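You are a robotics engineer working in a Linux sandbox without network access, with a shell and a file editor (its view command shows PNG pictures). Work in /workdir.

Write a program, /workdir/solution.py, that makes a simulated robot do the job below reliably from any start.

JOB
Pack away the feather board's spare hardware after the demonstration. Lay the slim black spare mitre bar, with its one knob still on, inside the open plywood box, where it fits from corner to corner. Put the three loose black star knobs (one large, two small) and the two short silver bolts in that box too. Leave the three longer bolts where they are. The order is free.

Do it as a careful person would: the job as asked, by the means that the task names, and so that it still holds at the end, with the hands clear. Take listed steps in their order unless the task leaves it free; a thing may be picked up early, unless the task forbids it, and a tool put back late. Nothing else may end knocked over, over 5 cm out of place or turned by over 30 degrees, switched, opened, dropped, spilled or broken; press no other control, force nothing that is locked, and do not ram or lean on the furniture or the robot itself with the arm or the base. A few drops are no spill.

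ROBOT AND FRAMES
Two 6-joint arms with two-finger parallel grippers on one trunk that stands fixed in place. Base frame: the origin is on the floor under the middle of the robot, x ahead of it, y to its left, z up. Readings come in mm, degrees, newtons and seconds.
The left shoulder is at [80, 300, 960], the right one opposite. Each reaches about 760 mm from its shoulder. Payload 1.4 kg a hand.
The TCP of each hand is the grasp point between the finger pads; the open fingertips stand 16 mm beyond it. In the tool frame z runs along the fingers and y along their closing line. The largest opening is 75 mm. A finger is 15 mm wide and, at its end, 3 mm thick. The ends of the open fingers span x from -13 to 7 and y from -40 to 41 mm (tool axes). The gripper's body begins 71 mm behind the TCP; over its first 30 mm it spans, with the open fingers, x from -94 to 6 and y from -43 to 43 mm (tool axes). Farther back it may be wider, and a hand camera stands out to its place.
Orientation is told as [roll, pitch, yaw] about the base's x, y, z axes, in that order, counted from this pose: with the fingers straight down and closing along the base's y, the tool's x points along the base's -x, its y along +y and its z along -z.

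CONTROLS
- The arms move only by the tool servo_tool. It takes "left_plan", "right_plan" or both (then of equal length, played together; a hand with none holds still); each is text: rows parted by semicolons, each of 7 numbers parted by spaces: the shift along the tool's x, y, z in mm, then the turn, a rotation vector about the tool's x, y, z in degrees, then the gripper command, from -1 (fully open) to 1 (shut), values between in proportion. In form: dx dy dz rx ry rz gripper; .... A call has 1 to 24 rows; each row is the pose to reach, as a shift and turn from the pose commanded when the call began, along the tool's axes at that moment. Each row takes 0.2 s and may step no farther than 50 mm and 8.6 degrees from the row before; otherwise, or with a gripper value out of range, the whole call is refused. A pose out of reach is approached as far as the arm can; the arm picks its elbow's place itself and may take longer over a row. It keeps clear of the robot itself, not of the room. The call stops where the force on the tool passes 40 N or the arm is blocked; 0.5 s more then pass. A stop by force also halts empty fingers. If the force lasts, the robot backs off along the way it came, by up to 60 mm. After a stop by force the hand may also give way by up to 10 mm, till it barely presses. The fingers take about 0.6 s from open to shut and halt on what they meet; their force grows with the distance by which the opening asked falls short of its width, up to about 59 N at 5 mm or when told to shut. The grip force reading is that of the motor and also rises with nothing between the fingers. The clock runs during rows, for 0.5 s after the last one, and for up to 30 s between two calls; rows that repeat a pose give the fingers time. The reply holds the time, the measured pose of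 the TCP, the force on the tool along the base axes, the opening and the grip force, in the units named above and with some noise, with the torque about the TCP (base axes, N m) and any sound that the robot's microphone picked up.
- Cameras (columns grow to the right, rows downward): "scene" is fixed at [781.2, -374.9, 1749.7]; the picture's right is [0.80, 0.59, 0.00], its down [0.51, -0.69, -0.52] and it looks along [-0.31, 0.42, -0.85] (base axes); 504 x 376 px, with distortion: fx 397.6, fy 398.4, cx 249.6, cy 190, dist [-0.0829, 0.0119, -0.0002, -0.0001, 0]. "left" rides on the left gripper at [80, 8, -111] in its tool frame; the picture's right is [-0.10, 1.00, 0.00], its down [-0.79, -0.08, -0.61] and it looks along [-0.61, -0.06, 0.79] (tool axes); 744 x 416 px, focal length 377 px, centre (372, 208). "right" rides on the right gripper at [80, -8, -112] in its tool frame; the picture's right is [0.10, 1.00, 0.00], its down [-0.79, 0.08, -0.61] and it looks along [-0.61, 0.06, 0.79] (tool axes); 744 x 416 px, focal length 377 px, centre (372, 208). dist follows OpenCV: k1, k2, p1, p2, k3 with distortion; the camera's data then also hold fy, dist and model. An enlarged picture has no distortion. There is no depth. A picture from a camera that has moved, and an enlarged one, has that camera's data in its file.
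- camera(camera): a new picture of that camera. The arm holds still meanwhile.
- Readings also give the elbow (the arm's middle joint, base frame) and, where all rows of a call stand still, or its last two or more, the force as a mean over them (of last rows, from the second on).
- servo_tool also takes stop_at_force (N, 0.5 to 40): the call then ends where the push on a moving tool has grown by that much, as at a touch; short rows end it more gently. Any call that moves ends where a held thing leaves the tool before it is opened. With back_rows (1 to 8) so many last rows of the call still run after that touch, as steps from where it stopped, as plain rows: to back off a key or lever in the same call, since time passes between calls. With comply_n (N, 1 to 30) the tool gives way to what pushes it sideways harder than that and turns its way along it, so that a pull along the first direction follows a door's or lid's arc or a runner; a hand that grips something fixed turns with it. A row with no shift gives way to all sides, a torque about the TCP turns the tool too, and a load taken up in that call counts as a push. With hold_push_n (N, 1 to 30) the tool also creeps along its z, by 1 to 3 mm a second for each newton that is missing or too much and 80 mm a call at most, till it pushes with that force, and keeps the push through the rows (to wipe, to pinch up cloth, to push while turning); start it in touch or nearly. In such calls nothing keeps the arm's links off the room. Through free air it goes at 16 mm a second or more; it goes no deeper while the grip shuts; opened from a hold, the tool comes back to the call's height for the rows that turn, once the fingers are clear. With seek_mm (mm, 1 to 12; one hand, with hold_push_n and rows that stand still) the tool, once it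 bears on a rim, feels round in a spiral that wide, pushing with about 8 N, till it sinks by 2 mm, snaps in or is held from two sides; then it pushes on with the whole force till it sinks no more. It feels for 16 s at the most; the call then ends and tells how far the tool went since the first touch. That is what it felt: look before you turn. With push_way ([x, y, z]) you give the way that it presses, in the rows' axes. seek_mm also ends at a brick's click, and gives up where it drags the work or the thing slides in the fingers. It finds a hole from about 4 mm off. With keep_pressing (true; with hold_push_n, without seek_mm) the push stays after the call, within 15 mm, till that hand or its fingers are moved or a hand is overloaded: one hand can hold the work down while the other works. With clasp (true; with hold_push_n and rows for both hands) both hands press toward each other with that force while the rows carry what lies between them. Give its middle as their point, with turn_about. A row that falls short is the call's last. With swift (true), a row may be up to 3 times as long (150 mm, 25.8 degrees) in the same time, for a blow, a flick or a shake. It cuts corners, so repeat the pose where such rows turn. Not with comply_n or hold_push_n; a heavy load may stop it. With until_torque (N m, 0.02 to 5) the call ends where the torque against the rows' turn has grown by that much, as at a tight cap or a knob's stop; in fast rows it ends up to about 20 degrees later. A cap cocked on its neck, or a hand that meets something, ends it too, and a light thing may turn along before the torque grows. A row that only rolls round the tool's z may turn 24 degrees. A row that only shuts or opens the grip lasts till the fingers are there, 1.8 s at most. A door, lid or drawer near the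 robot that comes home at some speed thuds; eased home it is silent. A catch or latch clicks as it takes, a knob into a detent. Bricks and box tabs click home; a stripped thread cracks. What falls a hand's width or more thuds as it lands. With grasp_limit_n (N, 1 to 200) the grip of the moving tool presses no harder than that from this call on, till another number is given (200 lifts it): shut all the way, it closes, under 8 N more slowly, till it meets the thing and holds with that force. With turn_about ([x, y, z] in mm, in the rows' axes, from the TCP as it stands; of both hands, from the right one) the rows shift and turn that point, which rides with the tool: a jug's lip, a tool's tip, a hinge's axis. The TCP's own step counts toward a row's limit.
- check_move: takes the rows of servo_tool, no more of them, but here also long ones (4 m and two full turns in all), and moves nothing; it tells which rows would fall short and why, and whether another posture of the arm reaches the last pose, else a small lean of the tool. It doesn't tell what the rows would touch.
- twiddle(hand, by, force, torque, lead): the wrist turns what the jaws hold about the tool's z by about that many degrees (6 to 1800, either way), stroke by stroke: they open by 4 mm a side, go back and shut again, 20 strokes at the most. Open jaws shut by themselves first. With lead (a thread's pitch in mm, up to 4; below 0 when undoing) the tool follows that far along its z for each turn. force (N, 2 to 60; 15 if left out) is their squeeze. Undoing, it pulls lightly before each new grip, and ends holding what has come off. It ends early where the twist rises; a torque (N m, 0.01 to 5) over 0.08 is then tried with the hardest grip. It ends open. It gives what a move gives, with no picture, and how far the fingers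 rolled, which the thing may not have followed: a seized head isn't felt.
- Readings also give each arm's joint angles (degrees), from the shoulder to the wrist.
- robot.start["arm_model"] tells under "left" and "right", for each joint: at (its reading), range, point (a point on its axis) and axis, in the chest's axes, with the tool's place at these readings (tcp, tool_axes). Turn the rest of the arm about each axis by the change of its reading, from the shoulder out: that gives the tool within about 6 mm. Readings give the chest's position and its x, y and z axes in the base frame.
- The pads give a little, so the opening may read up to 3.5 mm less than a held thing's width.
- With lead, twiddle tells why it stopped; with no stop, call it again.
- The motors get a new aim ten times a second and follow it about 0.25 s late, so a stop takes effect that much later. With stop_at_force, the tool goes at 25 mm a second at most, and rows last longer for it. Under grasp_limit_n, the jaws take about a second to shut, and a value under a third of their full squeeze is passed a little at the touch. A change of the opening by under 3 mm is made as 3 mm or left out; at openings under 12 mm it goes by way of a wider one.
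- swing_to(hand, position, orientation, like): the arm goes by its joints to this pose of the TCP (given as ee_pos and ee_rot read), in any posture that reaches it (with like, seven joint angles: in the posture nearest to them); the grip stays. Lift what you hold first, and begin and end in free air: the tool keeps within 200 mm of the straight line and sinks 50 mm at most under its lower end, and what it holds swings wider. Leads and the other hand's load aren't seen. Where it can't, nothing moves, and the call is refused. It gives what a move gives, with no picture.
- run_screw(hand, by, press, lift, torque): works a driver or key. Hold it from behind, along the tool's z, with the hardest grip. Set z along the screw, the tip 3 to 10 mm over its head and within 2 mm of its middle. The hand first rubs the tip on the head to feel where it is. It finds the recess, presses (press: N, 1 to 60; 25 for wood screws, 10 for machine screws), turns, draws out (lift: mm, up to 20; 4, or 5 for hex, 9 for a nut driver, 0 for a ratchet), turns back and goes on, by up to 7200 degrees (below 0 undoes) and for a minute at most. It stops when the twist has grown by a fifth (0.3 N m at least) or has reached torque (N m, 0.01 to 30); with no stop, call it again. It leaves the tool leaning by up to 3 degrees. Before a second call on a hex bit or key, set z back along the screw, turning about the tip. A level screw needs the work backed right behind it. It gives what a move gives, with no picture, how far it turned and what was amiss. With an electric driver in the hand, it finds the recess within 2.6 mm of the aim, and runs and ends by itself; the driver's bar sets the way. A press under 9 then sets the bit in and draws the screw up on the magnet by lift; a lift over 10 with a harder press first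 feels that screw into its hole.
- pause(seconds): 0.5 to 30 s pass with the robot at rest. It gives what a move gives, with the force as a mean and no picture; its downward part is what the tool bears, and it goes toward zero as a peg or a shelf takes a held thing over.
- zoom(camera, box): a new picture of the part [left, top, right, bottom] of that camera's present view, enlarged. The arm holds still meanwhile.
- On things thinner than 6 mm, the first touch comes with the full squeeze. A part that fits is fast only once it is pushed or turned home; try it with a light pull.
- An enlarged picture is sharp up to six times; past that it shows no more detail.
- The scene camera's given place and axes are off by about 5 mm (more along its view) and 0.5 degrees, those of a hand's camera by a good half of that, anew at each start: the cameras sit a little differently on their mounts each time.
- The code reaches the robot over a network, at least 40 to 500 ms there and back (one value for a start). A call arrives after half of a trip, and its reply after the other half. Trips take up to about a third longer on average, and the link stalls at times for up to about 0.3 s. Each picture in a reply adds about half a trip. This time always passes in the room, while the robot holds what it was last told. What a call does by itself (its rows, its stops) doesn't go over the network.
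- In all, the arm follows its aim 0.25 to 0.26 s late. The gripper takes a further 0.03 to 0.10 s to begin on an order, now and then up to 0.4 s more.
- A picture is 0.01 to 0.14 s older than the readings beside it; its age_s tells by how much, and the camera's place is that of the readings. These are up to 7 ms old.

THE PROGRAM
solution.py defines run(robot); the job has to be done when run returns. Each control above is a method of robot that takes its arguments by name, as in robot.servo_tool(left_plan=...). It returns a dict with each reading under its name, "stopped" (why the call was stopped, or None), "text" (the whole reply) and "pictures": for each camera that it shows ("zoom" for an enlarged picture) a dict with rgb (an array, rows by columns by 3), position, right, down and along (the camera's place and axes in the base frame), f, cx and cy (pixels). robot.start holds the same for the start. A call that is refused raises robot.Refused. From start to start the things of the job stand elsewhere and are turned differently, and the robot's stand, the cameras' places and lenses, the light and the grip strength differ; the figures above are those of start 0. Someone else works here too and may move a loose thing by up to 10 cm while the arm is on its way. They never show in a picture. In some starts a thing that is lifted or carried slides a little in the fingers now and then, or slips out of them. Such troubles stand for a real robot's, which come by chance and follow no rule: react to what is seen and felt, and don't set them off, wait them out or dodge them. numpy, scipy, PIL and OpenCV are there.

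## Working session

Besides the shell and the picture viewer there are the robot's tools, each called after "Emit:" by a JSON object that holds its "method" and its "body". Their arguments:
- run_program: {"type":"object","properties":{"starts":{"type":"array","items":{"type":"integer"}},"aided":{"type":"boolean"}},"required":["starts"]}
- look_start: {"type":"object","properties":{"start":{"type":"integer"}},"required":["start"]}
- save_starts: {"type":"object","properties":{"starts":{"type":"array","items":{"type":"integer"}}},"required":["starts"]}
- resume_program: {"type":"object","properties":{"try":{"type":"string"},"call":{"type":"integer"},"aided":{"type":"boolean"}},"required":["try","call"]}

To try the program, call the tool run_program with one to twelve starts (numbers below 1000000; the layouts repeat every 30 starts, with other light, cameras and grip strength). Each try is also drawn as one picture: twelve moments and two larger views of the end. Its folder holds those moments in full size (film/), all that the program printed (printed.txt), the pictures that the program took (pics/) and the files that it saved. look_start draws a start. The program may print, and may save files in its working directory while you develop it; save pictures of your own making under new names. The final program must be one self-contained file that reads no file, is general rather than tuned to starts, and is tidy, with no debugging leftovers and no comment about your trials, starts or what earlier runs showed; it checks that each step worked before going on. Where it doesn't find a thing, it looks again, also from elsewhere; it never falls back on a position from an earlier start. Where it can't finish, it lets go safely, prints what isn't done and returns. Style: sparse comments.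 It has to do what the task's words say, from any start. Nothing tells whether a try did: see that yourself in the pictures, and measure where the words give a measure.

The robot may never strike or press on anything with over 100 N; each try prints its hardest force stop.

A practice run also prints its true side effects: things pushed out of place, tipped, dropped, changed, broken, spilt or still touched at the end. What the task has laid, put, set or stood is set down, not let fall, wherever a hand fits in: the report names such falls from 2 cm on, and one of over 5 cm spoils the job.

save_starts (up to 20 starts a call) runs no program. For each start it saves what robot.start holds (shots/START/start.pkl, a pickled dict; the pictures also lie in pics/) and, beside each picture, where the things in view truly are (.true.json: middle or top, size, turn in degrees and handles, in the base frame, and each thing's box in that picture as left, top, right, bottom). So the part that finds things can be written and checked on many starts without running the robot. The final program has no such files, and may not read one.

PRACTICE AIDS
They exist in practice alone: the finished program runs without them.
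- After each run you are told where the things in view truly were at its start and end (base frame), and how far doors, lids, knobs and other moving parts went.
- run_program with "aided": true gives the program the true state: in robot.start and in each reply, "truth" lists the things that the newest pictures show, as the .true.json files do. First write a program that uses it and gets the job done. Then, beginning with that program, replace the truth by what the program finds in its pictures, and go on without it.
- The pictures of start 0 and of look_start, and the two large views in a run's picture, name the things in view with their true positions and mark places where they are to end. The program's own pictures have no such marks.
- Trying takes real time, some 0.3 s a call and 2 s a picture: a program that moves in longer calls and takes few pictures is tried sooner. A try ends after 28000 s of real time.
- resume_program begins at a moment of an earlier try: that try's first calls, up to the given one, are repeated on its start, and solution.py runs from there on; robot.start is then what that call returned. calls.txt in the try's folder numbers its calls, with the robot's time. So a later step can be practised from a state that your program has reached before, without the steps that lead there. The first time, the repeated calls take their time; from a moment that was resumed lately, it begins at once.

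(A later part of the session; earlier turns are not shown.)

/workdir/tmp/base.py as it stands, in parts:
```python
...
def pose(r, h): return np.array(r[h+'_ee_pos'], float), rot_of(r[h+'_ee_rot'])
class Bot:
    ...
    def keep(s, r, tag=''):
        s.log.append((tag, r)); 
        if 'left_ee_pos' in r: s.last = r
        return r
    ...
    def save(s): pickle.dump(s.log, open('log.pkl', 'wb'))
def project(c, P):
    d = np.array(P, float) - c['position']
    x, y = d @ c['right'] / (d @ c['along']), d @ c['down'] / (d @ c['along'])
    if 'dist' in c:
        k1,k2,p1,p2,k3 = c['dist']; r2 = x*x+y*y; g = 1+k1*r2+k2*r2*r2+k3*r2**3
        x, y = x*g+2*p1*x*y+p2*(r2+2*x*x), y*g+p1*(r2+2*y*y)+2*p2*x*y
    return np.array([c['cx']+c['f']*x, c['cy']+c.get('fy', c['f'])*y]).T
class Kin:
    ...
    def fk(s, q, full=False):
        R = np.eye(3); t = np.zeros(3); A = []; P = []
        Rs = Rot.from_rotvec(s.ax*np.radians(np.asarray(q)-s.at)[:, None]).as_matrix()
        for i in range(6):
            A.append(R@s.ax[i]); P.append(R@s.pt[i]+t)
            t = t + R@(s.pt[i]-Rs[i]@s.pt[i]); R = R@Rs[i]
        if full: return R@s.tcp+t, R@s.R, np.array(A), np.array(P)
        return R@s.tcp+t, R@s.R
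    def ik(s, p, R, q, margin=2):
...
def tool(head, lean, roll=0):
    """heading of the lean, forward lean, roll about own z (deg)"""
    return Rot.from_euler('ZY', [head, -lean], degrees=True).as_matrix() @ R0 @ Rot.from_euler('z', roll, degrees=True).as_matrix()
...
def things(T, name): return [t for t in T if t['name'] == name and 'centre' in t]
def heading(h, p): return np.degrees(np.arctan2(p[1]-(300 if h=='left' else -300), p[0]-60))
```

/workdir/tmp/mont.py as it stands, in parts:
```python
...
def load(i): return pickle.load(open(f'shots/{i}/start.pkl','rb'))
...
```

Emit:
{"method": "run_program", "body": {"starts": [6], "aided": true}}

```text
start 6: the program ran to its end; ended at 15 s after 18 calls; force stops 0; side effects: none; picture: runs/007_start6/film.png
truly, at the start (base frame, mm): spare mitre bar middle [589.0, 177.0, 918.0], turned 144.0 degrees; plywood box top [528.0, -8.0, 875.0], turned 176.0 degrees; large star knob middle [577.0, 260.0, 905.0], turned 110.0 degrees; plywood box middle [528.0, -8.0, 901.0], turned 176.0 degrees; small four-lobed knob middle [486.0, -314.0, 883.0], turned 13.0 degrees; small four-lobed knob middle [510.0, 330.0, 903.0], turned 3.0 degrees; short hex bolt middle [462.0, 153.0, 894.0], turned 179.0 degrees; short hex bolt middle [452.0, -168.0, 874.0], turned -180.0 degrees; fence lock lever middle [277.0, 488.0, 772.0], turned to -0.0 degrees (shut 0.0, open 70.0); threaded star knob middle [518.0, 228.0, 918.0], turned 144.0 degrees; tall board far knob middle [570.0, -177.0, 1013.0], turned to 0.0 degrees (shut 0.0, open 270.0); tall board comb middle [696.0, -212.0, 939.0], slid to 0.0 (shut 0.0, open 9.0); tall board side knob middle [675.0, -154.0, 930.0], turned to 0.0 degrees (shut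 0.0, open 270.0); walnut panel middle [627.0, 258.0, 880.0], turned 88.0 degrees; tall black feather board middle [697.0, -177.0, 944.0], turned -180.0 degrees; hold-down arm middle [672.0, -179.0, 1041.0], turned to -0.0 degrees (shut 0.0, open 60.0)
truly, at the end (base frame, mm): spare mitre bar middle [589.0, 177.0, 918.0], turned 144.0 degrees; plywood box top [528.0, -8.0, 875.0], turned 176.0 degrees; large star knob middle [577.0, 260.0, 905.0], turned 110.0 degrees; plywood box middle [528.0, -8.0, 901.0], turned 176.0 degrees; small four-lobed knob middle [486.0, -314.0, 883.0], turned 13.0 degrees; small four-lobed knob middle [510.0, 330.0, 903.0], turned 3.0 degrees; short hex bolt middle [462.0, 153.0, 894.0], turned 179.0 degrees; short hex bolt middle [452.0, -168.0, 874.0], turned -180.0 degrees; threaded star knob middle [518.0, 228.0, 918.0], turned 144.0 degrees; tall board far knob middle [570.0, -177.0, 1013.0], turned to 0.0 degrees (shut 0.0, open 270.0); tall board comb middle [696.0, -212.0, 939.0], slid to 0.0 (shut 0.0, open 9.0); tall board side knob middle [675.0, -154.0, 930.0], turned to 0.0 degrees (shut 0.0, open 270.0); tall black feather board middle [697.0, -177.0, 944.0], turned -180.0 degrees; hold-down arm middle [672.0, -179.0, 1041.0], turned to -0.0 degrees (shut 0.0, open 60.0); hex bolt middle [635.0, 233.0, 894.0], turned -94.0 degrees; walnut panel middle [627.0, 258.0, 880.0], turned 88.0 degrees
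truly, parts that move: fence lock lever turns from 0 (shut) to 70 (open) degrees: -0 at the start, -0 to -0 on the way, -0 at the end; tall board far knob turns from 0 (shut) to 270 (open) degrees: 0 at the start, 0 to 0 on the way, 0 at the end; tall board comb slides from 0 (shut) to 9 (open) mm: 0 at the start, 0 to 0 on the way, 0 at the end; tall board side knob turns from 0 (shut) to 270 (open) degrees: 0 at the start, 0 to 0 on the way, 0 at the end; hold-down arm turns from 0 (shut) to 60 (open) degrees: -0 at the start, -0 to -0 on the way, -0 at the end; flat board far knob turns from 0 (shut) to 270 (open) degrees: 0 at the start, 0 to 0 on the way, 0 at the end
5.7 [472.5, 29.5, 1039.3] [[528.0, -8.0, 901.0]]
6.7 [482.5, 22.6, 1023.6] [[528.0, -8.0, 901.0]]
8.1 [498.0, 12.4, 993.6] [[528.0, -8.0, 901.0]]
9.5 [508.4, 7.5, 967.0] [[528.0, -8.0, 901.0]]
10.5 [508.3, 6.4, 971.7] [[528.0, -8.0, 901.0]]
11.5 [507.3, 7.2, 970.6] [[528.0, -8.0, 901.0]]
12.5 [507.2, 7.3, 969.8] [[528.0, -8.0, 901.0]]
```

```bash
cd /workdir; cat > tmp/calib.py <<'E'
import sys; sys.path.insert(0,'tmp')
from base import *
import cv2
from PIL import Image
from scipy.optimize import least_squares
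from scipy.ndimage import map_coordinates
def moved(c, x, piv):
    D = Rot.from_rotvec(x[3:], degrees=True).as_matrix(); c = dict(c)
    for k in ('right','down','along'): c[k] = D @ c[k]
    c['position'] = piv + D @ (c['position']-piv) + x[:3]; return c
def rim(box, yaw, hx, hy, n=30):
    ca, sa = np.cos(np.radians(yaw)), np.sin(np.radians(yaw)); M = np.array([[ca,-sa,0],[sa,ca,0],[0,0,1]])
    P=[];N=[]
    for t in np.linspace(-.9,.9,n):
        P += [[t*hx,hy,0],[t*hx,-hy,0],[hx,t*hy,0],[-hx,t*hy,0]]; N += [[0,1,0],[0,-1,0],[1,0,0],[-1,0,0]]
    return np.array(P)@M.T+[box[0],box[1],933], np.array(N)@M.T
def samp(im, u): return map_coordinates(im, [u[...,1]-.5, u[...,0]-.5], order=1, cval=np.nan)
def fit(c, box, yaw, piv, x0=None):
    g = cv2.GaussianBlur(c['rgb'].astype(np.float32), (0,0), .7)[...,1]
    gb = cv2.GaussianBlur(g,(0,0),2)
    Pm, N = rim(box, yaw, 101, 83.75)
    def score(x):
        cc = moved(c, x, piv)
        m, i, o = (samp(gb, project(cc, Pm+k*N)) for k in (0,-9,9))
        return np.nansum(np.clip(np.minimum(m-i, m-o+20), 0, 60))
    rng = np.random.default_rng(0); best = np.zeros(6); sb = score(best)
    for sc, n in ((1,1500),(.4,600),(.15,400)):
        for k in range(n):
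            x = (0 if sc==1 else best) + sc*rng.normal(size=6)*[7,7,7,2,2,2]; s = score(x)
            if s > sb: best, sb = x, s
    x = best
    Pi, Ni = rim(box, yaw, 97, 80); Po, No = rim(box, yaw, 105, 87.5)
    P = np.vstack([Pi, Po]); N = np.vstack([Ni, -No])
    for w in (10, 6, 4, 3):
        cc = moved(c, x, piv); u = project(cc, P); t = project(cc, P+np.cross(N,[0,0,1]))-u; n = t[:,::-1]*[1,-1]; n /= np.linalg.norm(n,axis=1)[:,None]
        n *= np.sign(((project(cc, P+N)-u)*n).sum(1))[:,None]
        s = np.arange(-w, w+.1, .25); U = u[:,None]+s[None,:,None]*n[:,None]
        hi = samp(g, U+n[:,None]); lo = samp(g, U-n[:,None]); d = np.nan_to_num((hi-lo)*(hi>120)*(lo>55))
        k = d.argmax(1); ok = d.max(1) > 12; E = u+s[k][:,None]*n
        r = least_squares(lambda x: np.r_[((project(moved(c,x,piv),P[ok])-E[ok])*n[ok]).sum(1), x/[50,50,50,15,15,15]], x, loss='cauchy', f_scale=.5); x = r.x
    return x, np.median(np.abs(r.fun[:-6])), (np.abs(r.fun[:-6])<1).sum(), project(moved(c,x,piv),P)
if __name__ == '__main__':
  for run in sys.argv[1:]:
    L = pickle.load(open(f'runs/{run}/log.pkl','rb')); ims=[]; out=[]
    print(run)
    for t, r in L:
        if 'left_ee_pos' in r: last = r
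        if t in ('left','right'):
            bx = things(r['truth'],'plywood box')
            if not bx or 'box' not in bx[0]: continue
            c = r['pictures'][t]; p, R = pose(last, t)
            x, e, n, u = fit(c, bx[0]['centre'], bx[0]['yaw'], p)
            print(t[0], np.round(p).astype(int), np.round(last[t+'_joint angles']).astype(int)[[0,1,3,4,5,6]], 'dp', np.round(x[:3],1), 'dr', np.round(x[3:],1), '%.2f'%e, n)
            out.append((t,last,x,e,n))
            im = c['rgb'].copy()
            for q in u: cv2.circle(im, tuple(int(v) for v in q), 1, (255,0,0), -1)
            ims.append(im)
    pickle.dump(out,open(f'tmp/cal_{run}.pkl','wb'))
E
python3 tmp/calib.py 006_start0 006_start6 006_start7 | awk '$NF>70 || NF==1'
```

```text
006_start0
006_start6
006_start7
```

```bash
cd /workdir; python3 - <<'E'
import sys; sys.path.insert(0,'tmp')
from base import *
L = pickle.load(open('runs/006_start0/log.pkl','rb'))
for t,r in L[:8]:
    if t=='left': print(things(r['truth'],'plywood box'), r['truth'][0].keys())
E
```

```text
[{'name': 'plywood box', 'centre': [510.0, -70.0, 901.0], 'size': [210.0, 175.0, 63.0], 'yaw': 90.0, 'tilt': 0, 'foot_top_z': [870.0, 933.0]}] dict_keys(['name', 'centre', 'size', 'yaw', 'tilt', 'foot_top_z'])
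```

```bash
cd /workdir; sed -i "s/if not bx or 'box' not in bx\[0\]: continue/if not bx: continue/" tmp/calib.py; time python3 tmp/calib.py 006_start0 006_start6 006_start7 | awk '$NF>70 || NF==1'
```

```text
006_start0
l [ 356   59 1061] [39 26 53 86 90  0] dp [ 3.9 -2.4 -7.5] dr [ 2.6 -0.7 -2.5] 0.44 112
l [ 393   26 1081] [40 31 41 83 90  0] dp [ 2.5  1.9 -5.7] dr [ 2.7 -0.4 -2.4] 0.50 150
l [ 430   -6 1069] [40 44 22 85 90  0] dp [  1.2   3.1 -13.4] dr [ 3.4 -0.  -2.1] 0.51 116
l [ 426   -2 1047] [ 42  44  27  86  91 -27] dp [ 2.1 -2.  -8.8] dr [ 2.7 -0.7 -2.4] 0.47 102
l [ 426   -2 1047] [ 42  44  27  86  91 -27] dp [ 2.  -2.1 -8.7] dr [ 2.7 -0.7 -2.4] 0.41 103
l [ 429   -5 1059] [40 29 53 64 90 -1] dp [ 1.7 -0.4 -8.5] dr [ 3.1 -0.7 -2.3] 0.49 119
l [ 432   -6 1007] [39 43 38 77 90  0] dp [ 3.9 -2.6 -7.1] dr [ 2.8 -0.3 -2.8] 0.29 114
l [ 451  -21 1004] [40 54 19 84 90  0] dp [ -2.3  -0.3 -11.7] dr [ 3.5 -0.1 -2.6] 0.27 115
l [472 -38 958] [39 57 26 74 90  0] dp [ 2.1 -2.1 -7.9] dr [ 2.9 -0.3 -2.7] 0.29 111
l [ 446  -17 1040] [39 52 14 87 90  0] dp [ 3.5  0.2 -2.5] dr [ 1.7 -1.6 -2.6] 0.28 100
l [461 -30 975] [39 49 36 70 90  0] dp [ 3.3  1.  -5.5] dr [ 2.9  0.  -2.6] 0.23 100
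l [471 -38 962] [39 55 29 72 90  0] dp [ 0.5  1.4 -6.4] dr [ 2.9 -0.5 -2.5] 0.23 90
l [ 497  169 1025] [17 39 42 80 90  0] dp [-50.4   9.1  19.1] dr [ 5.8 -3.3  1.8] 0.28 92
l [566 146 966] [17 53 32 71 90  0] dp [-44.6  64.4  28.1] dr [ 0.7  2.2 -4.9] 0.10 108
l [454 102 951] [27 42 52 76 90  0] dp [ 1.  -2.8 -7.8] dr [ 1.8 -0.1 -2.3] 0.76 89
r [ 331 -159 1062] [28  6 79 80 90  0] dp [  2.6 -19.   -5.5] dr [-1.8  4.8  3.9] 0.51 117
r [ 376 -141 1079] [27  9 73 74 90  0] dp [-29.9 -39.1 115.9] dr [ 0.1 13.2  4.7] 0.06 121
r [ 421 -118 1061] [27 19 65 71 90  0] dp [  6.3  -3.6 -15.6] dr [-3.3  4.   2.6] 0.44 133
r [ 424 -113 1060] [24 19 65 71 88 26] dp [-15.2   2.6 -15.2] dr [-4.7  1.4 -0. ] 0.48 93
r [ 422 -116 1054] [ 30  19  67  70  91 -26] dp [  8.   -8.8 -14.6] dr [-3.   4.6  2.6] 0.50 101
r [ 419 -114 1062] [28  8 81 56 90 -1] dp [-37.9 -97.5  51.1] dr [-3.5  3.9  2.6] 0.04 120
r [ 420 -117 1004] [27 20 76 63 90  0] dp [  2.7  -6.5 -12.9] dr [-3.2  3.8  2.5] 0.27 121
r [ 466  -94 1000] [27 29 65 62 90  0] dp [  2.7  -7.3 -14.2] dr [-3.2  3.5  2.5] 0.38 113
r [467 -92 959] [27 29 73 54 90  0] dp [  2.7  -8.  -13.1] dr [-3.4  4.1  2.3] 0.28 116
r [ 420 -116 1056] [27 19 66 70 90  0] dp [  6.2  -6.9 -12.6] dr [-3.6  4.7  2.2] 0.50 122
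006_start6
l [ 364  104 1061] [33 19 62 83 90  0] dp [ 1.2 -0.9 -3.6] dr [ 0.4  0.9 -0.2] 0.26 138
l [ 402   75 1079] [33 24 53 79 90  0] dp [ 0.1 -2.9 -5. ] dr [ 1.   0.6 -0.1] 0.43 141
l [ 446   45 1062] [34 37 36 81 90  0] dp [ 0.1 -2.1 -6.9] dr [ 1.   0.3 -0.1] 0.50 143
l [ 445   46 1050] [ 36  36  40  80  91 -27] dp [ 0.6  1.1 -5.4] dr [ 0.6  1.3 -0.2] 0.50 123
l [ 444   46 1062] [31 35 41 79 89 26] dp [ 0.8 -3.1 -5.8] dr [ 0.9  0.8 -0.4] 0.48 124
l [ 446   49 1061] [33 22 64 59 90  1] dp [ 0.6 -2.1 -8.5] dr [ 1.1  0.3 -0.1] 0.49 138
l [ 444   48 1005] [33 35 53 71 90  0] dp [ 1.   1.8 -3.4] dr [ 0.5  1.1 -0.3] 0.29 140
l [ 488   18 1002] [33 49 29 76 90  0] dp [ 0.4 -0.2 -4.5] dr [ 1.2  0.9 -0.1] 0.28 98
l [487  20 953] [33 45 49 63 90  0] dp [ 2.8  0.7 -6.4] dr [ 1.   1.  -0.4] 0.23 125
l [ 443   48 1061] [34 36 38 81 90  0] dp [ 1.7  1.1 -4.2] dr [ 0.8  1.1 -0.4] 0.26 140
l [483  20 978] [34 41 50 62 90  0] dp [ 2.5 -1.1 -5.7] dr [ 0.9  0.6 -0.3] 0.25 131
l [486  17 965] [34 44 48 63 90  0] dp [ 0.7  1.6 -3.5] dr [ 0.6  1.1 -0.5] 0.25 114
l [ 497  220 1030] [10 33 50 76 90  0] dp [-0.8 -4.1 -2.7] dr [-0.2  1.  -0.4] 0.31 101
l [456 149 949] [21 37 62 72 90  0] dp [-47.4   5.7  14.5] dr [  6.  -13.4   9.5] 0.29 85
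r [ 359 -112 1060] [32 17 66 82 90  0] dp [ 4.3 -2.6 -4.7] dr [-2.9  1.2  1.7] 0.27 146
r [ 398  -88 1079] [32 21 58 78 90  0] dp [ 4.   1.3 -7.7] dr [-3.4  0.9  1.2] 0.28 150
r [ 445  -61 1063] [32 33 42 78 90  0] dp [ 5.3  2.1 -7.1] dr [-3.4  1.3  1.6] 0.50 148
r [ 443  -60 1052] [29 33 46 78 89 27] dp [ 2.1 -1.  -6.3] dr [-3.   1.5  1.9] 0.48 149
r [ 443  -62 1060] [ 35  32  47  77  91 -26] dp [ 1.4  1.6 -7.3] dr [-3.8  0.8  1.1] 0.55 147
r [ 442  -59 1062] [32 20 67 58 90 -1] dp [ 1.5 -0.2 -8.1] dr [-3.3  1.2  1.4] 0.48 171
r [ 442  -60 1004] [32 32 57 69 90  0] dp [ 1.8 -0.7 -6. ] dr [-3.   1.1  1.9] 0.26 122
r [ 486  -36 1002] [32 43 41 71 90  0] dp [ 0.3 -0.7 -6. ] dr [-3.   1.3  1.8] 0.29 141
r [484 -36 951] [32 42 54 61 90  0] dp [-13.8  -1.8   1.8] dr [ -8.3 -13.1  -3.3] 0.19 79
r [ 444  -61 1062] [32 33 44 78 90  0] dp [ 2.  -0.6 -7.5] dr [-3.1  1.2  1.7] 0.49 161
r [ 393 -285  992] [ 3 15 84 72 90  0] dp [ 8.3  5.6 -5.5] dr [-1.5  2.5  2.4] 0.27 86
006_start7
l [ 376  131 1060] [28 18 64 83 90  0] dp [-2.7 -6.3  4.1] dr [-2.5  0.2  2.2] 0.24 133
l [ 418  106 1080] [28 23 54 79 90  0] dp [-3.4 -3.4  4.3] dr [-2.5  0.3  1.9] 0.26 169
l [ 466   80 1063] [28 38 34 82 90  0] dp [-3.4 -5.9  3.2] dr [-1.9 -0.1  2.1] 0.49 134
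l [ 464   80 1052] [ 31  35  43  78  91 -27] dp [-4.5 -2.7  2.6] dr [-2.7  0.6  2. ] 0.50 122
l [ 464   80 1058] [26 35 42 79 89 27] dp [-5.3 -3.5  6.5] dr [-2.1  0.2  1.9] 0.50 118
l [ 464   83 1062] [28 21 64 59 90  1] dp [-0.6 -3.   2.8] dr [-2.6  0.6  1.4] 0.47 144
l [ 462   82 1003] [28 35 54 71 90  0] dp [ 0.6 -0.4  4.5] dr [-2.8  0.8  1.9] 0.26 146
l [ 507   56 1003] [29 48 32 75 90  0] dp [0.2 1.3 4. ] dr [-3.   0.9  1.7] 0.26 122
l [504  58 953] [28 44 51 62 90  0] dp [-3.2  0.4  4.5] dr [-2.5  0.5  1.9] 0.20 130
l [ 465   80 1062] [28 38 35 82 90  0] dp [-3.1 -2.   3.9] dr [-2.6  0.4  1.8] 0.49 148
l [507  58 979] [28 41 50 62 90  0] dp [-1.  -0.2  5. ] dr [-2.9  0.8  1.5] 0.28 122
l [506  58 964] [28 42 52 61 90  0] dp [-3.5 -0.4  4.8] dr [-2.6  0.4  1.7] 0.23 126
l [ 537  245 1035] [ 6 48 22 87 90  0] dp [-55.9  -6.5  32.7] dr [ 2.1 -4.9  6.5] 0.29 110
l [ 552  244 1013] [ 6 53 18 86 90  0] dp [-50.8  -2.1  29.9] dr [ 1.5 -4.9  6.2] 0.24 96
r [ 384  -78 1062] [34 28 49 87 90  0] dp [ 2.9  5.  -3.1] dr [ 0.8 -0.9  1.5] 0.25 136
r [ 427  -51 1078] [34 36 34 86 90  0] dp [ 1.   5.2 -0.1] dr [ 0.4 -0.8  1.7] 0.48 161
r [ 437  -43 1076] [34 41 26 88 90  0] dp [0.5 5.6 0. ] dr [ 0.3 -0.7  1.7] 0.50 153
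r [ 442  -38 1070] [34 43 24 88 90  7] dp [ 0.7  5.5 -1.9] dr [ 0.3 -1.1  1.8] 0.50 145
r [ 448  -38 1068] [34 44 22 88 90  1] dp [1.3 4.4 0.1] dr [ 0.3 -0.7  1.4] 0.51 141
r [ 469  -22 1050] [34 33 50 64 90  0] dp [ 3.7  6.2 -2.4] dr [ 0.1 -0.8  1.3] 0.49 127
r [ 469  -22 1004] [34 54 20 86 90  0] dp [ 1.8  4.5 -0.6] dr [ 0.5 -0.7  1.6] 0.27 136
r [ 470  -21 1009] [34 54 18 86 90  0] dp [ 4.8  4.7 -0.1] dr [ 0.4 -0.2  1.6] 0.29 137
r [482 -13 988] [34 57 18 84 90  0] dp [ 1.4  4.7 -1.1] dr [ 0.4 -0.6  1.6] 0.25 129
r [480 -15 992] [34 56 18 84 90  0] dp [ 2.3  5.  -1.9] dr [ 0.4 -0.9  1.6] 0.23 124
r [ 436 -119  965] [26 34 62 73 90  0] dp [ 8.9  4.5 -3.1] dr [ 1.1 -0.7  2.2] 0.49 90
real	0m21.385s
user	0m21.239s
sys	0m0.167s
```

```bash
cd /workdir; python3 - <<'E'
import sys; sys.path.insert(0,'tmp')
from base import *
import cv2
from PIL import Image
L=pickle.load(open('runs/005_start13/log.pkl','rb'))
Z=[]
for t,r in L:
    if 'left_ee_pos' in r: p,R=pose(r,'left')
    if t=='zoom': Z.append((r['pictures']['zoom'],p,R))
def rect(i,ax,off,a0,a1,z0,z1,s=3):
    c,p,R=Z[i]; A,Zz=np.meshgrid(np.arange(a0,a1,1/s),np.arange(z0,z1,1/s))
    P=np.zeros(A.shape+(3,)); P[...,ax]=A; P[...,2]=Zz; P[...,1-ax]=off
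    u=project(c,p+P.reshape(-1,3)@R.T).reshape(A.shape+(2,)).astype(np.float32)
    im=cv2.remap(c['rgb'],u[...,0]-.5,u[...,1]-.5,cv2.INTER_CUBIC)
    for a in range(a0,a1,20):
        for z in range(z0,z1,20):
            cv2.circle(im,(int((a-a0)*s),int((z-z0)*s)),1,(255,0,0),-1)
        cv2.putText(im,str(a),(int((a-a0)*s),12),0,.4,(0,0,255))
    for z in range(z0,z1,20): cv2.putText(im,str(z),(0,int((z-z0)*s)+4),0,.4,(0,0,255))
    return im
Image.fromarray(np.hstack([rect(0,0,0,-160,120,-260,40),rect(3,1,-30,-100,100,-260,40)])).save('tmp/a.png')
E
```

```text
(no output)
```

View /workdir/tmp/a.png

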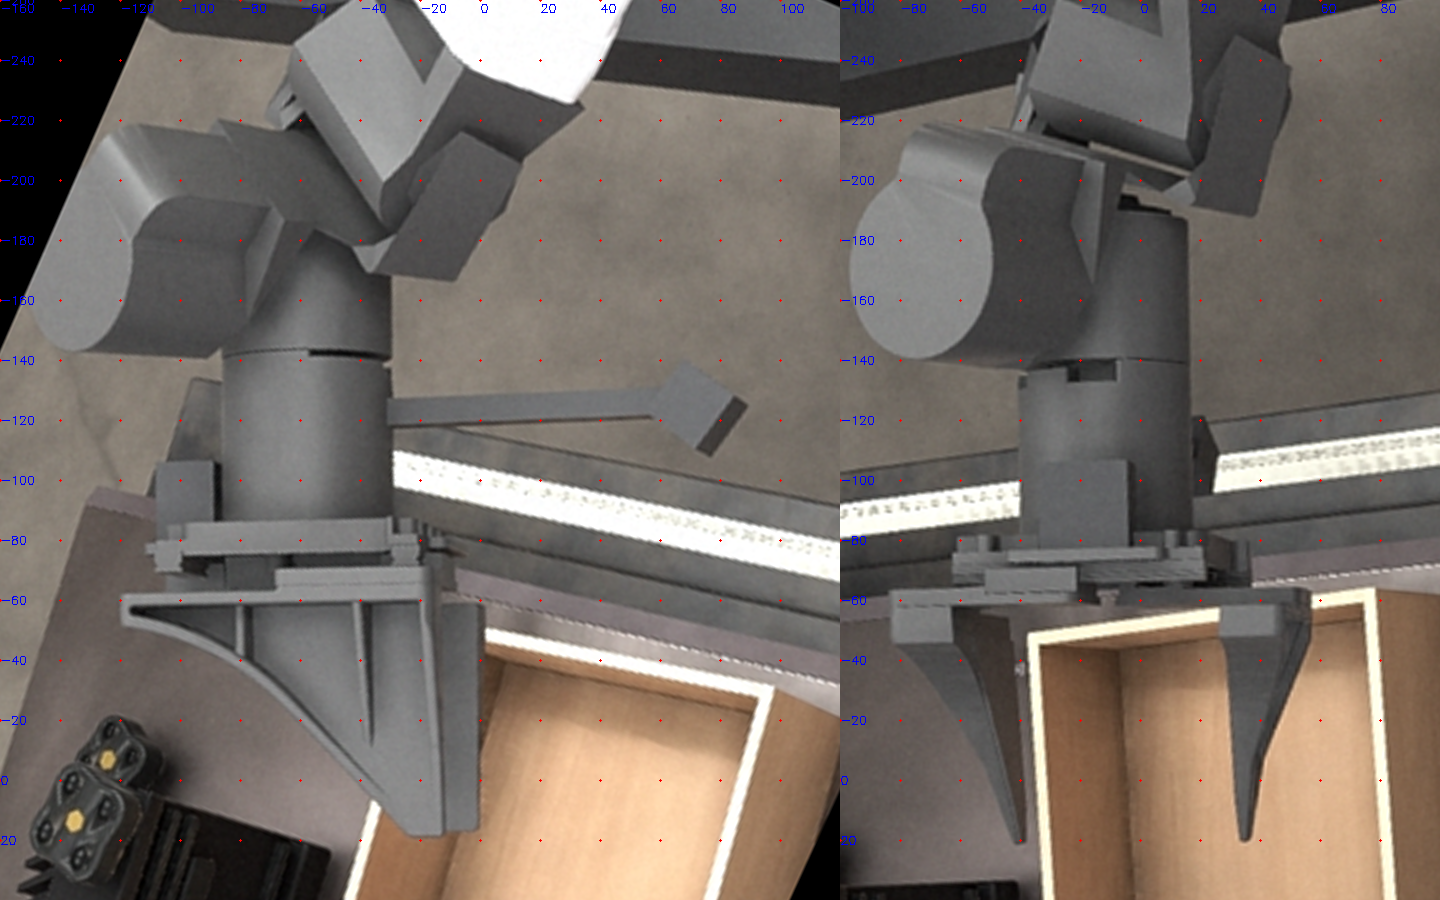

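```bash
cd /workdir; cat tmp/base.py > solution.py; cat >> solution.py <<'E'
def run(robot):
    b = Bot(robot); b.keep(robot.start, 'start')
    sc = robot.start['pictures']['scene']
    K = {h: Kin(robot.start, h) for h in ('left','right')}
    cmd = {h: pose(robot.start, h) for h in K}; Q = {h: K[h].at.copy() for h in K}
    def go(h, p, lean, roll=0, dh=0, grip=None):
        k = K[h]; p = np.array(p, float)
        if grip is not None: b.grip[h] = grip
        for l in range(lean, 60, 2):
            R = tool(heading(h, p)+dh, l, roll); q, ok = k.ik(p, R, k.at+[0,10,-20,0,0,0], 4)
            if ok and q[2] > 24: break
        p0, Rc = cmd[h]
        n = int(max(1, np.ceil(np.linalg.norm(p-p0)/36), np.ceil(Rot.from_matrix(R@Rc.T).magnitude()*57.3/6.5)))
        rows = []
        for i in range(1, n+1):
            pi, Ri = k.fk(Q[h]+(q-Q[h])*i/n)
            rows.append(list(Rc.T@(pi-p0))+list(Rot.from_matrix(Rc.T@Ri).as_rotvec(degrees=True))+[b.grip[h]])
        r = b.keep(robot.servo_tool(**{h+'_plan': '; '.join(' '.join('%.2f' % v for v in r) for r in rows)}), 'move')
        cmd[h] = (p, R); Q[h] = q
        if r['stopped'] or 'out of reach' in r['text']:
            cmd[h] = pose(r, h); Q[h] = k.ik(*cmd[h], q)[0]
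        open('moves.txt','a').write(f"{h} {np.round(p)} {l} {np.round(pose(r,h)[0]-p,1)} {r[h+'_contact_force']} {r['stopped']} {'out of reach' in r['text']} {r['t']}\n")
    def shot(h, tag): return b.keep(robot.camera(camera=h), h+':'+tag)
    for h, s in (('left',1),('right',-1)):
        go(h, cmd[h][0]+[-10,0,90], 3); go(h, [250, 430*s, 1030], 10, grip=1)
    T = shot('scene', 'all')['truth']
    G = np.array([[x,y,890] for x in range(380,761,20) for y in range(-440,481,20)]); u = project(sc, G)
    u = u[(u>0).all(1)&(u<[504,376]).all(1)]
    while len(u):
        best = max(((x,y) for x in range(0,337,8) for y in range(0,251,5)), key=lambda o: (((u>=o)&(u<=np.add(o,[168,126]))).all(1)).sum())
        b.keep(robot.zoom(camera='scene', box=[best[0],best[1],best[0]+168,best[1]+126]), 'scene:tile')
        u = u[~((u>=best)&(u<=np.add(best,[168,126]))).all(1)]
        if len(u) < 12: break
    for h, s in (('left',1),('right',-1)):
        go(h, [340, 300*s, 1080], 17); T = shot(h, 'survey')['truth']
        go(h, [440, 280*s, 1130], 30); T = shot(h, 'survey')['truth']
        go(h, [330, 190*s, 1080], 17); T = shot(h, 'survey')['truth']
        box = np.array(things(T, 'plywood box')[0]['centre'])
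        d = box[:2]-[60, 300*s]; d = np.r_[d/np.linalg.norm(d), 0]; B = np.r_[box[:2], 0]
        go(h, B-170*d+[0,0,1100], 24); shot(h, 'box')
        go(h, B-60*d+[0,0,1010], 25); shot(h, 'box')
        go(h, [380, 200*s, 1060], 20, grip=-1)
        for t in T:
            if t['name'] in ('spare mitre bar','large star knob','small four-lobed knob','short hex bolt') and (t['centre'][1] > box[1]) == (s > 0):
                c = np.array(t['centre']); d = c[:2]-[60, 300*s]; d = np.r_[d/np.linalg.norm(d), 0]
                if 'bar' in t['name']: go(h, np.r_[c[:2]-90*d[:2], 1030], 22)
                else: go(h, np.r_[c[:2]-30*d[:2], 980 if s > 0 else 955], 20)
                shot(h, t['name'])
                if s < 0: go(h, [380, 280*s, 1020], 20)
        go(h, [250, 430*s, 1030], 10, grip=1)
    b.save()
E
```

```text
(no output)
```

Emit:
{"method": "run_program", "body": {"starts": [1,5,10,13,15,29], "aided": true}}

```text
start 1: the program ran to its end; ended at 53 s after 47 calls; force stops 0; side effects: none; picture: runs/008_start1/film.png
truly, at the start (base frame, mm): spare mitre bar middle [589.0, 177.0, 918.0], turned 144.0 degrees; plywood box top [506.0, -27.0, 875.0], turned 94.0 degrees; large star knob middle [577.0, 260.0, 905.0], turned 110.0 degrees; plywood box middle [506.0, -27.0, 901.0], turned 94.0 degrees; small four-lobed knob middle [462.0, -278.0, 883.0], turned 138.0 degrees; small four-lobed knob middle [448.0, 324.0, 903.0], turned 105.0 degrees; short hex bolt middle [462.0, 153.0, 894.0], turned 179.0 degrees; short hex bolt middle [452.0, -168.0, 874.0], turned -180.0 degrees; fence lock lever middle [277.0, 488.0, 772.0], turned to -0.0 degrees (shut 0.0, open 70.0); threaded star knob middle [518.0, 228.0, 918.0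], turned 144.0 degrees; tall board far knob middle [570.0, -177.0, 1013.0], turned to 0.0 degrees (shut 0.0, open 270.0); tall board comb middle [696.0, -212.0, 939.0], slid to 0.0 (shut 0.0, open 9.0); tall board side knob middle [675.0, -154.0, 930.0], turned to 0.0 degrees (shut 0.0, open 270.0); walnut panel middle [627.0, 258.0, 880.0], turned 88.0 degrees; tall black feather board middle [697.0, -177.0, 944.0], turned -180.0 degrees; hold-down arm middle [672.0, -179.0, 1041.0], turned to -0.0 degrees (shut 0.0, open 60.0)
truly, at the end (base frame, mm): spare mitre bar middle [589.0, 177.0, 918.0], turned 144.0 degrees; plywood box top [506.0, -27.0, 875.0], turned 94.0 degrees; large star knob middle [577.0, 260.0, 905.0], turned 110.0 degrees; plywood box middle [506.0, -27.0, 901.0], turned 94.0 degrees; small four-lobed knob middle [462.0, -278.0, 883.0], turned 138.0 degrees; small four-lobed knob middle [448.0, 324.0, 903.0], turned 105.0 degrees; short hex bolt middle [462.0, 153.0, 894.0], turned 179.0 degrees; threaded star knob middle [518.0, 228.0, 918.0], turned 144.0 degrees; tall board far knob middle [570.0, -177.0, 1013.0], turned to 0.0 degrees (shut 0.0, open 270.0); plywood board middle [594.0, 603.0, 879.0], turned 90.0 degrees; teal board fifth feather middle [515.0, 733.0, 880.0], turned to 0.0 degrees (shut 0.0, open 14.0); walnut panel middle [627.0, 258.0, 880.0], turned 88.0 degrees; teal board fourth feather middle [539.0, 733.0, 880.0], turned to 0.0 degrees (shut 0.0, open 14.0)
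truly, parts that move: fence lock lever turns from 0 (shut) to 70 (open) degrees: -0 at the start, -0 to -0 on the way, -0 at the end; tall board far knob turns from 0 (shut) to 270 (open) degrees: 0 at the start, 0 to 0 on the way, 0 at the end; tall board comb slides from 0 (shut) to 9 (open) mm: 0 at the start, 0 to 0 on the way, 0 at the end; tall board side knob turns from 0 (shut) to 270 (open) degrees: 0 at the start, 0 to 0 on the way, 0 at the end; hold-down arm turns from 0 (shut) to 60 (open) degrees: -0 at the start, -0 to -0 on the way, -0 at the end; tall board near knob turns from 0 (shut) to 270 (open) degrees: 0 at the start, 0 to 0 on the way, 0 at the end; teal board fifth feather turns from 0 (shut) to 14 (open) degrees: 0 at the start, 0 to 0 on the way, 0 at the end; teal board fourth feather turns from 0 (shut) to 14 (open) degrees: 0 at the start, 0 to 0 on the way, 0 at the end

start 5: the program ran to its end; ended at 57 s after 49 calls; force stops 0; side effects: none; picture: runs/008_start5/film.png
truly, at the start (base frame, mm): spare mitre bar middle [589.0, 177.0, 918.0], turned 144.0 degrees; plywood box top [510.0, -20.0, 875.0], turned 90.0 degrees; large star knob middle [577.0, 260.0, 905.0], turned 110.0 degrees; plywood box middle [510.0, -20.0, 901.0], turned 90.0 degrees; small four-lobed knob middle [561.0, -328.0, 883.0], turned -87.0 degrees; small four-lobed knob middle [468.0, 346.0, 903.0], turned 123.0 degrees; short hex bolt middle [462.0, 153.0, 894.0], turned 179.0 degrees; short hex bolt middle [452.0, -168.0, 874.0], turned -180.0 degrees; fence lock lever middle [277.0, 488.0, 772.0], turned to -0.0 degrees (shut 0.0, open 70.0); threaded star knob middle [518.0, 228.0, 918.0], turned 144.0 degrees; tall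 board far knob middle [570.0, -177.0, 1013.0], turned to 0.0 degrees (shut 0.0, open 270.0); tall board comb middle [696.0, -212.0, 939.0], slid to 0.0 (shut 0.0, open 9.0); tall board side knob middle [675.0, -154.0, 930.0], turned to 0.0 degrees (shut 0.0, open 270.0); walnut panel middle [627.0, 258.0, 880.0], turned 88.0 degrees; tall black feather board middle [697.0, -177.0, 944.0], turned -180.0 degrees; hold-down arm middle [672.0, -179.0, 1041.0], turned to -0.0 degrees (shut 0.0, open 60.0)
truly, at the end (base frame, mm): spare mitre bar middle [589.0, 177.0, 918.0], turned 144.0 degrees; plywood box top [510.0, -20.0, 875.0], turned 90.0 degrees; large star knob middle [577.0, 260.0, 905.0], turned 110.0 degrees; plywood box middle [510.0, -20.0, 901.0], turned 90.0 degrees; small four-lobed knob middle [561.0, -328.0, 883.0], turned -87.0 degrees; small four-lobed knob middle [468.0, 346.0, 903.0], turned 123.0 degrees; short hex bolt middle [462.0, 153.0, 894.0], turned 179.0 degrees; threaded star knob middle [518.0, 228.0, 918.0], turned 144.0 degrees; tall board far knob middle [570.0, -177.0, 1013.0], turned to 0.0 degrees (shut 0.0, open 270.0); plywood board middle [594.0, 603.0, 879.0], turned 90.0 degrees; walnut panel middle [627.0, 258.0, 880.0], turned 88.0 degrees
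truly, parts that move: fence lock lever turns from 0 (shut) to 70 (open) degrees: -0 at the start, -0 to -0 on the way, -0 at the end; tall board far knob turns from 0 (shut) to 270 (open) degrees: 0 at the start, 0 to 0 on the way, 0 at the end; tall board comb slides from 0 (shut) to 9 (open) mm: 0 at the start, 0 to 0 on the way, 0 at the end; tall board side knob turns from 0 (shut) to 270 (open) degrees: 0 at the start, 0 to 0 on the way, 0 at the end; hold-down arm turns from 0 (shut) to 60 (open) degrees: -0 at the start, -0 to -0 on the way, -0 at the end; tall board near knob turns from 0 (shut) to 270 (open) degrees: 0 at the start, 0 to 0 on the way, 0 at the end; rip fence slides from -90 (shut) to 360 (open) mm: 0 at the start, 0 to 0 on the way, 0 at the end; flat board far knob turns from 0 (shut) to 270 (open) degrees: 0 at the start, 0 to 0 on the way, 0 at the end

start 10: the program ran to its end; ended at 60 s after 48 calls; force stops 0; side effects: none; picture: runs/008_start10/film.png
truly, at the start (base frame, mm): spare mitre bar middle [639.0, 127.0, 918.0], turned 144.0 degrees; plywood box top [597.0, -60.0, 875.0], turned 172.0 degrees; large star knob middle [627.0, 210.0, 905.0], turned 110.0 degrees; plywood box middle [597.0, -60.0, 901.0], turned 172.0 degrees; small four-lobed knob middle [548.0, -375.0, 883.0], turned 152.0 degrees; small four-lobed knob middle [619.0, 304.0, 903.0], turned 53.0 degrees; short hex bolt middle [512.0, 103.0, 894.0], turned 179.0 degrees; short hex bolt middle [502.0, -218.0, 874.0], turned -180.0 degrees; fence lock lever middle [327.0, 438.0, 772.0], turned to -0.0 degrees (shut 0.0, open 70.0); threaded star knob middle [568.0, 178.0, 918.0], turned 144.0 degrees; tall board far knob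 middle [620.0, -227.0, 1013.0], turned to 0.0 degrees (shut 0.0, open 270.0); walnut panel middle [677.0, 208.0, 880.0], turned 88.0 degrees; hex bolt middle [685.0, 183.0, 894.0], turned -94.0 degrees; hex bolt middle [702.0, 210.0, 894.0], turned -102.0 degrees; hex bolt middle [708.0, 230.0, 894.0], turned -116.0 degrees; tall board side knob middle [725.0, -204.0, 930.0], turned to 0.0 degrees (shut 0.0, open 270.0)
truly, at the end (base frame, mm): spare mitre bar middle [639.0, 127.0, 918.0], turned 144.0 degrees; plywood box top [597.0, -60.0, 875.0], turned 172.0 degrees; large star knob middle [627.0, 210.0, 905.0], turned 110.0 degrees; plywood box middle [597.0, -60.0, 901.0], turned 172.0 degrees; small four-lobed knob middle [548.0, -375.0, 883.0], turned 152.0 degrees; small four-lobed knob middle [619.0, 304.0, 903.0], turned 53.0 degrees; short hex bolt middle [512.0, 103.0, 894.0], turned 179.0 degrees; short hex bolt middle [502.0, -218.0, 874.0], turned -180.0 degrees; fence lock lever middle [327.0, 438.0, 772.0], turned to -0.0 degrees (shut 0.0, open 70.0); threaded star knob middle [568.0, 178.0, 918.0], turned 144.0 degrees; tall board far knob middle [620.0, -227.0, 1013.0], turned to 0.0 degrees (shut 0.0, open 270.0); plywood board middle [644.0, 553.0, 879.0], turned 90.0 degrees
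truly, parts that move: fence lock lever turns from 0 (shut) to 70 (open) degrees: -0 at the start, -0 to -0 on the way, -0 at the end; tall board far knob turns from 0 (shut) to 270 (open) degrees: 0 at the start, 0 to 0 on the way, 0 at the end; tall board side knob turns from 0 (shut) to 270 (open) degrees: 0 at the start, 0 to 0 on the way, 0 at the end; tall board comb slides from 0 (shut) to 9 (open) mm: 0 at the start, 0 to 0 on the way, 0 at the end; hold-down arm turns from 0 (shut) to 60 (open) degrees: -0 at the start, -0 to -0 on the way, -0 at the end; rip fence slides from -90 (shut) to 360 (open) mm: 0 at the start, 0 to 0 on the way, 0 at the end; flat board far knob turns from 0 (shut) to 270 (open) degrees: 0 at the start, 0 to 0 on the way, 0 at the end; small board magnet knob turns from 0 (shut) to 180 (open) degrees: -0 at the start, -0 to -0 on the way, -0 at the end

start 13: the program ran to its end; ended at 60 s after 46 calls; force stops 0; side effects: none; picture: runs/008_start13/film.png
truly, at the start (base frame, mm): spare mitre bar middle [589.0, 227.0, 918.0], turned 144.0 degrees; plywood box top [547.0, 39.0, 875.0], turned 2.0 degrees; large star knob middle [577.0, 310.0, 905.0], turned 110.0 degrees; plywood box middle [547.0, 39.0, 901.0], turned 2.0 degrees; small four-lobed knob middle [541.0, -231.0, 883.0], turned -161.0 degrees; small four-lobed knob middle [553.0, 408.0, 903.0], turned -122.0 degrees; short hex bolt middle [462.0, 203.0, 894.0], turned 179.0 degrees; short hex bolt middle [452.0, -118.0, 874.0], turned -180.0 degrees; threaded star knob middle [518.0, 278.0, 918.0], turned 144.0 degrees; fence lock lever middle [277.0, 538.0, 772.0], turned to -0.0 degrees (shut 0.0, open 70.0); tall board far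 knob middle [570.0, -127.0, 1013.0], turned to 0.0 degrees (shut 0.0, open 270.0); walnut panel middle [627.0, 308.0, 880.0], turned 88.0 degrees; tall board comb middle [696.0, -162.0, 939.0], slid to 0.0 (shut 0.0, open 9.0); hex bolt middle [635.0, 283.0, 894.0], turned -94.0 degrees; tall board side knob middle [675.0, -104.0, 930.0], turned to 0.0 degrees (shut 0.0, open 270.0); hex bolt middle [652.0, 310.0, 894.0], turned -102.0 degrees
truly, at the end (base frame, mm): spare mitre bar middle [589.0, 227.0, 918.0], turned 144.0 degrees; plywood box top [547.0, 39.0, 875.0], turned 2.0 degrees; large star knob middle [577.0, 310.0, 905.0], turned 110.0 degrees; plywood box middle [547.0, 39.0, 901.0], turned 2.0 degrees; small four-lobed knob middle [541.0, -231.0, 883.0], turned -161.0 degrees; small four-lobed knob middle [553.0, 408.0, 903.0], turned -122.0 degrees; short hex bolt middle [462.0, 203.0, 894.0], turned 179.0 degrees; short hex bolt middle [452.0, -118.0, 874.0], turned -180.0 degrees; fence lock lever middle [277.0, 538.0, 772.0], turned to -0.0 degrees (shut 0.0, open 70.0); threaded star knob middle [518.0, 278.0, 918.0], turned 144.0 degrees; walnut panel middle [627.0, 308.0, 880.0], turned 88.0 degrees; tall board far knob middle [570.0, -127.0, 1013.0], turned to 0.0 degrees (shut 0.0, open 270.0); plywood board middle [594.0, 653.0, 879.0], turned 90.0 degrees; hex bolt middle [635.0, 283.0, 894.0], turned -94.0 degrees; hex bolt middle [658.0, 330.0, 894.0], turned -116.0 degrees; hex bolt middle [652.0, 310.0, 894.0], turned -102.0 degrees
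truly, parts that move: fence lock lever turns from 0 (shut) to 70 (open) degrees: -0 at the start, -0 to -0 on the way, -0 at the end; tall board far knob turns from 0 (shut) to 270 (open) degrees: 0 at the start, 0 to 0 on the way, 0 at the end; tall board comb slides from 0 (shut) to 9 (open) mm: 0 at the start, 0 to 0 on the way, 0 at the end; tall board side knob turns from 0 (shut) to 270 (open) degrees: 0 at the start, 0 to 0 on the way, 0 at the end; hold-down arm turns from 0 (shut) to 60 (open) degrees: -0 at the start, -0 to -0 on the way, -0 at the end; rip fence slides from -90 (shut) to 360 (open) mm: 0 at the start, 0 to 0 on the way, 0 at the end; flat board far knob turns from 0 (shut) to 270 (open) degrees: 0 at the start, 0 to 0 on the way, 0 at the end; small board magnet knob turns from 0 (shut) to 180 (open) degrees: -0 at the start, -0 to -0 on the way, -0 at the end

start 15: the program ran to its end; ended at 45 s after 47 calls; force stops 0; side effects: none; picture: runs/008_start15/film.png
truly, at the start (base frame, mm): spare mitre bar middle [539.0, 227.0, 918.0], turned 144.0 degrees; plywood box top [469.0, 37.0, 875.0], turned 167.0 degrees; large star knob middle [527.0, 310.0, 905.0], turned 110.0 degrees; plywood box middle [469.0, 37.0, 901.0], turned 167.0 degrees; small four-lobed knob middle [401.0, -174.0, 883.0], turned -4.0 degrees; small four-lobed knob middle [498.0, 396.0, 903.0], turned -154.0 degrees; short hex bolt middle [412.0, 203.0, 894.0], turned 179.0 degrees; short hex bolt middle [402.0, -118.0, 874.0], turned -180.0 degrees; threaded star knob middle [468.0, 278.0, 918.0], turned 144.0 degrees; walnut panel middle [577.0, 308.0, 880.0], turned 88.0 degrees; fence lock lever middle [227.0, 538.0, 772.0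], turned to -0.0 degrees (shut 0.0, open 70.0); hex bolt middle [585.0, 283.0, 894.0], turned -94.0 degrees; hex bolt middle [602.0, 310.0, 894.0], turned -102.0 degrees; tall board far knob middle [520.0, -127.0, 1013.0], turned to 0.0 degrees (shut 0.0, open 270.0); hex bolt middle [608.0, 330.0, 894.0], turned -116.0 degrees; tall board comb middle [646.0, -162.0, 939.0], slid to 0.0 (shut 0.0, open 9.0)
truly, at the end (base frame, mm): spare mitre bar middle [539.0, 227.0, 918.0], turned 144.0 degrees; plywood box top [469.0, 37.0, 875.0], turned 167.0 degrees; large star knob middle [527.0, 310.0, 905.0], turned 110.0 degrees; plywood box middle [469.0, 37.0, 901.0], turned 167.0 degrees; small four-lobed knob middle [401.0, -174.0, 883.0], turned -4.0 degrees; small four-lobed knob middle [498.0, 396.0, 903.0], turned -154.0 degrees; short hex bolt middle [412.0, 203.0, 894.0], turned 179.0 degrees; short hex bolt middle [402.0, -118.0, 874.0], turned -180.0 degrees; fence lock lever middle [227.0, 538.0, 772.0], turned to -0.0 degrees (shut 0.0, open 70.0); threaded star knob middle [468.0, 278.0, 918.0], turned 144.0 degrees; walnut panel middle [577.0, 308.0, 880.0], turned 88.0 degrees; hex bolt middle [585.0, 283.0, 894.0], turned -94.0 degrees; plywood board middle [544.0, 653.0, 879.0], turned 90.0 degrees; hex bolt middle [608.0, 330.0, 894.0], turned -116.0 degrees; hex bolt middle [602.0, 310.0, 894.0], turned -102.0 degrees; tall board far knob middle [520.0, -127.0, 1013.0], turned to 0.0 degrees (shut 0.0, open 270.0)
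truly, parts that move: fence lock lever turns from 0 (shut) to 70 (open) degrees: -0 at the start, -0 to -0 on the way, -0 at the end; tall board far knob turns from 0 (shut) to 270 (open) degrees: 0 at the start, 0 to 0 on the way, 0 at the end; tall board comb slides from 0 (shut) to 9 (open) mm: 0 at the start, 0 to 0 on the way, 0 at the end; hold-down arm turns from 0 (shut) to 60 (open) degrees: -0 at the start, -0 to -0 on the way, -0 at the end; rip fence slides from -90 (shut) to 360 (open) mm: 0 at the start, 0 to 0 on the way, 0 at the end; small board magnet knob turns from 0 (shut) to 180 (open) degrees: -0 at the start, -0 to -0 on the way, -0 at the end; tall board side knob turns from 0 (shut) to 270 (open) degrees: 0 at the start, 0 to 0 on the way, 0 at the end; flat board far knob turns from 0 (shut) to 270 (open) degrees: 0 at the start, 0 to 0 on the way, 0 at the end

start 29: the program ran to its end; ended at 47 s after 51 calls; force stops 0; side effects: none; picture: runs/008_start29/film.png
truly, at the start (base frame, mm): spare mitre bar middle [639.0, 227.0, 918.0], turned 144.0 degrees; plywood box top [635.0, 35.0, 875.0], turned -91.0 degrees; large star knob middle [627.0, 310.0, 905.0], turned 110.0 degrees; plywood box middle [635.0, 35.0, 901.0], turned -91.0 degrees; small four-lobed knob middle [651.0, -208.0, 883.0], turned -2.0 degrees; small four-lobed knob middle [591.0, 402.0, 903.0], turned 85.0 degrees; short hex bolt middle [512.0, 203.0, 894.0], turned 179.0 degrees; short hex bolt middle [502.0, -118.0, 874.0], turned -180.0 degrees; threaded star knob middle [568.0, 278.0, 918.0], turned 144.0 degrees; fence lock lever middle [327.0, 538.0, 772.0], turned to -0.0 degrees (shut 0.0, open 70.0); walnut panel middle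 [677.0, 308.0, 880.0], turned 88.0 degrees; hex bolt middle [685.0, 283.0, 894.0], turned -94.0 degrees; tall board far knob middle [620.0, -127.0, 1013.0], turned to 0.0 degrees (shut 0.0, open 270.0); hex bolt middle [702.0, 310.0, 894.0], turned -102.0 degrees; hex bolt middle [708.0, 330.0, 894.0], turned -116.0 degrees; tall board comb middle [746.0, -162.0, 939.0], slid to 0.0 (shut 0.0, open 9.0)
truly, at the end (base frame, mm): spare mitre bar middle [639.0, 227.0, 918.0], turned 144.0 degrees; plywood box top [635.0, 35.0, 875.0], turned -91.0 degrees; large star knob middle [627.0, 310.0, 905.0], turned 110.0 degrees; plywood box middle [635.0, 35.0, 901.0], turned -91.0 degrees; small four-lobed knob middle [651.0, -208.0, 883.0], turned -2.0 degrees; small four-lobed knob middle [591.0, 402.0, 903.0], turned 85.0 degrees; short hex bolt middle [512.0, 203.0, 894.0], turned 179.0 degrees; short hex bolt middle [502.0, -118.0, 874.0], turned -180.0 degrees; fence lock lever middle [327.0, 538.0, 772.0], turned to -0.0 degrees (shut 0.0, open 70.0); threaded star knob middle [568.0, 278.0, 918.0], turned 144.0 degrees
truly, parts that move: fence lock lever turns from 0 (shut) to 70 (open) degrees: -0 at the start, -0 to -0 on the way, -0 at the end; tall board far knob turns from 0 (shut) to 270 (open) degrees: 0 at the start, 0 to 0 on the way, 0 at the end; tall board comb slides from 0 (shut) to 9 (open) mm: 0 at the start, 0 to 0.6 on the way, 0 at the end; tall board side knob turns from 0 (shut) to 270 (open) degrees: 0 at the start, 0 to 0 on the way, 0 at the end; hold-down arm turns from 0 (shut) to 60 (open) degrees: -0 at the start, -0 to -0 on the way, -0 at the end; flat board far knob turns from 0 (shut) to 270 (open) degrees: 0 at the start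, 0 to 0 on the way, 0 at the end; small board magnet knob turns from 0 (shut) to 180 (open) degrees: -0 at the start, -0 to -0 on the way, -0 at the end; small magnetic board comb slides from 0 (shut) to 8 (open) mm: -0 at the start, -0 to -0 on the way, -0 at the end
```

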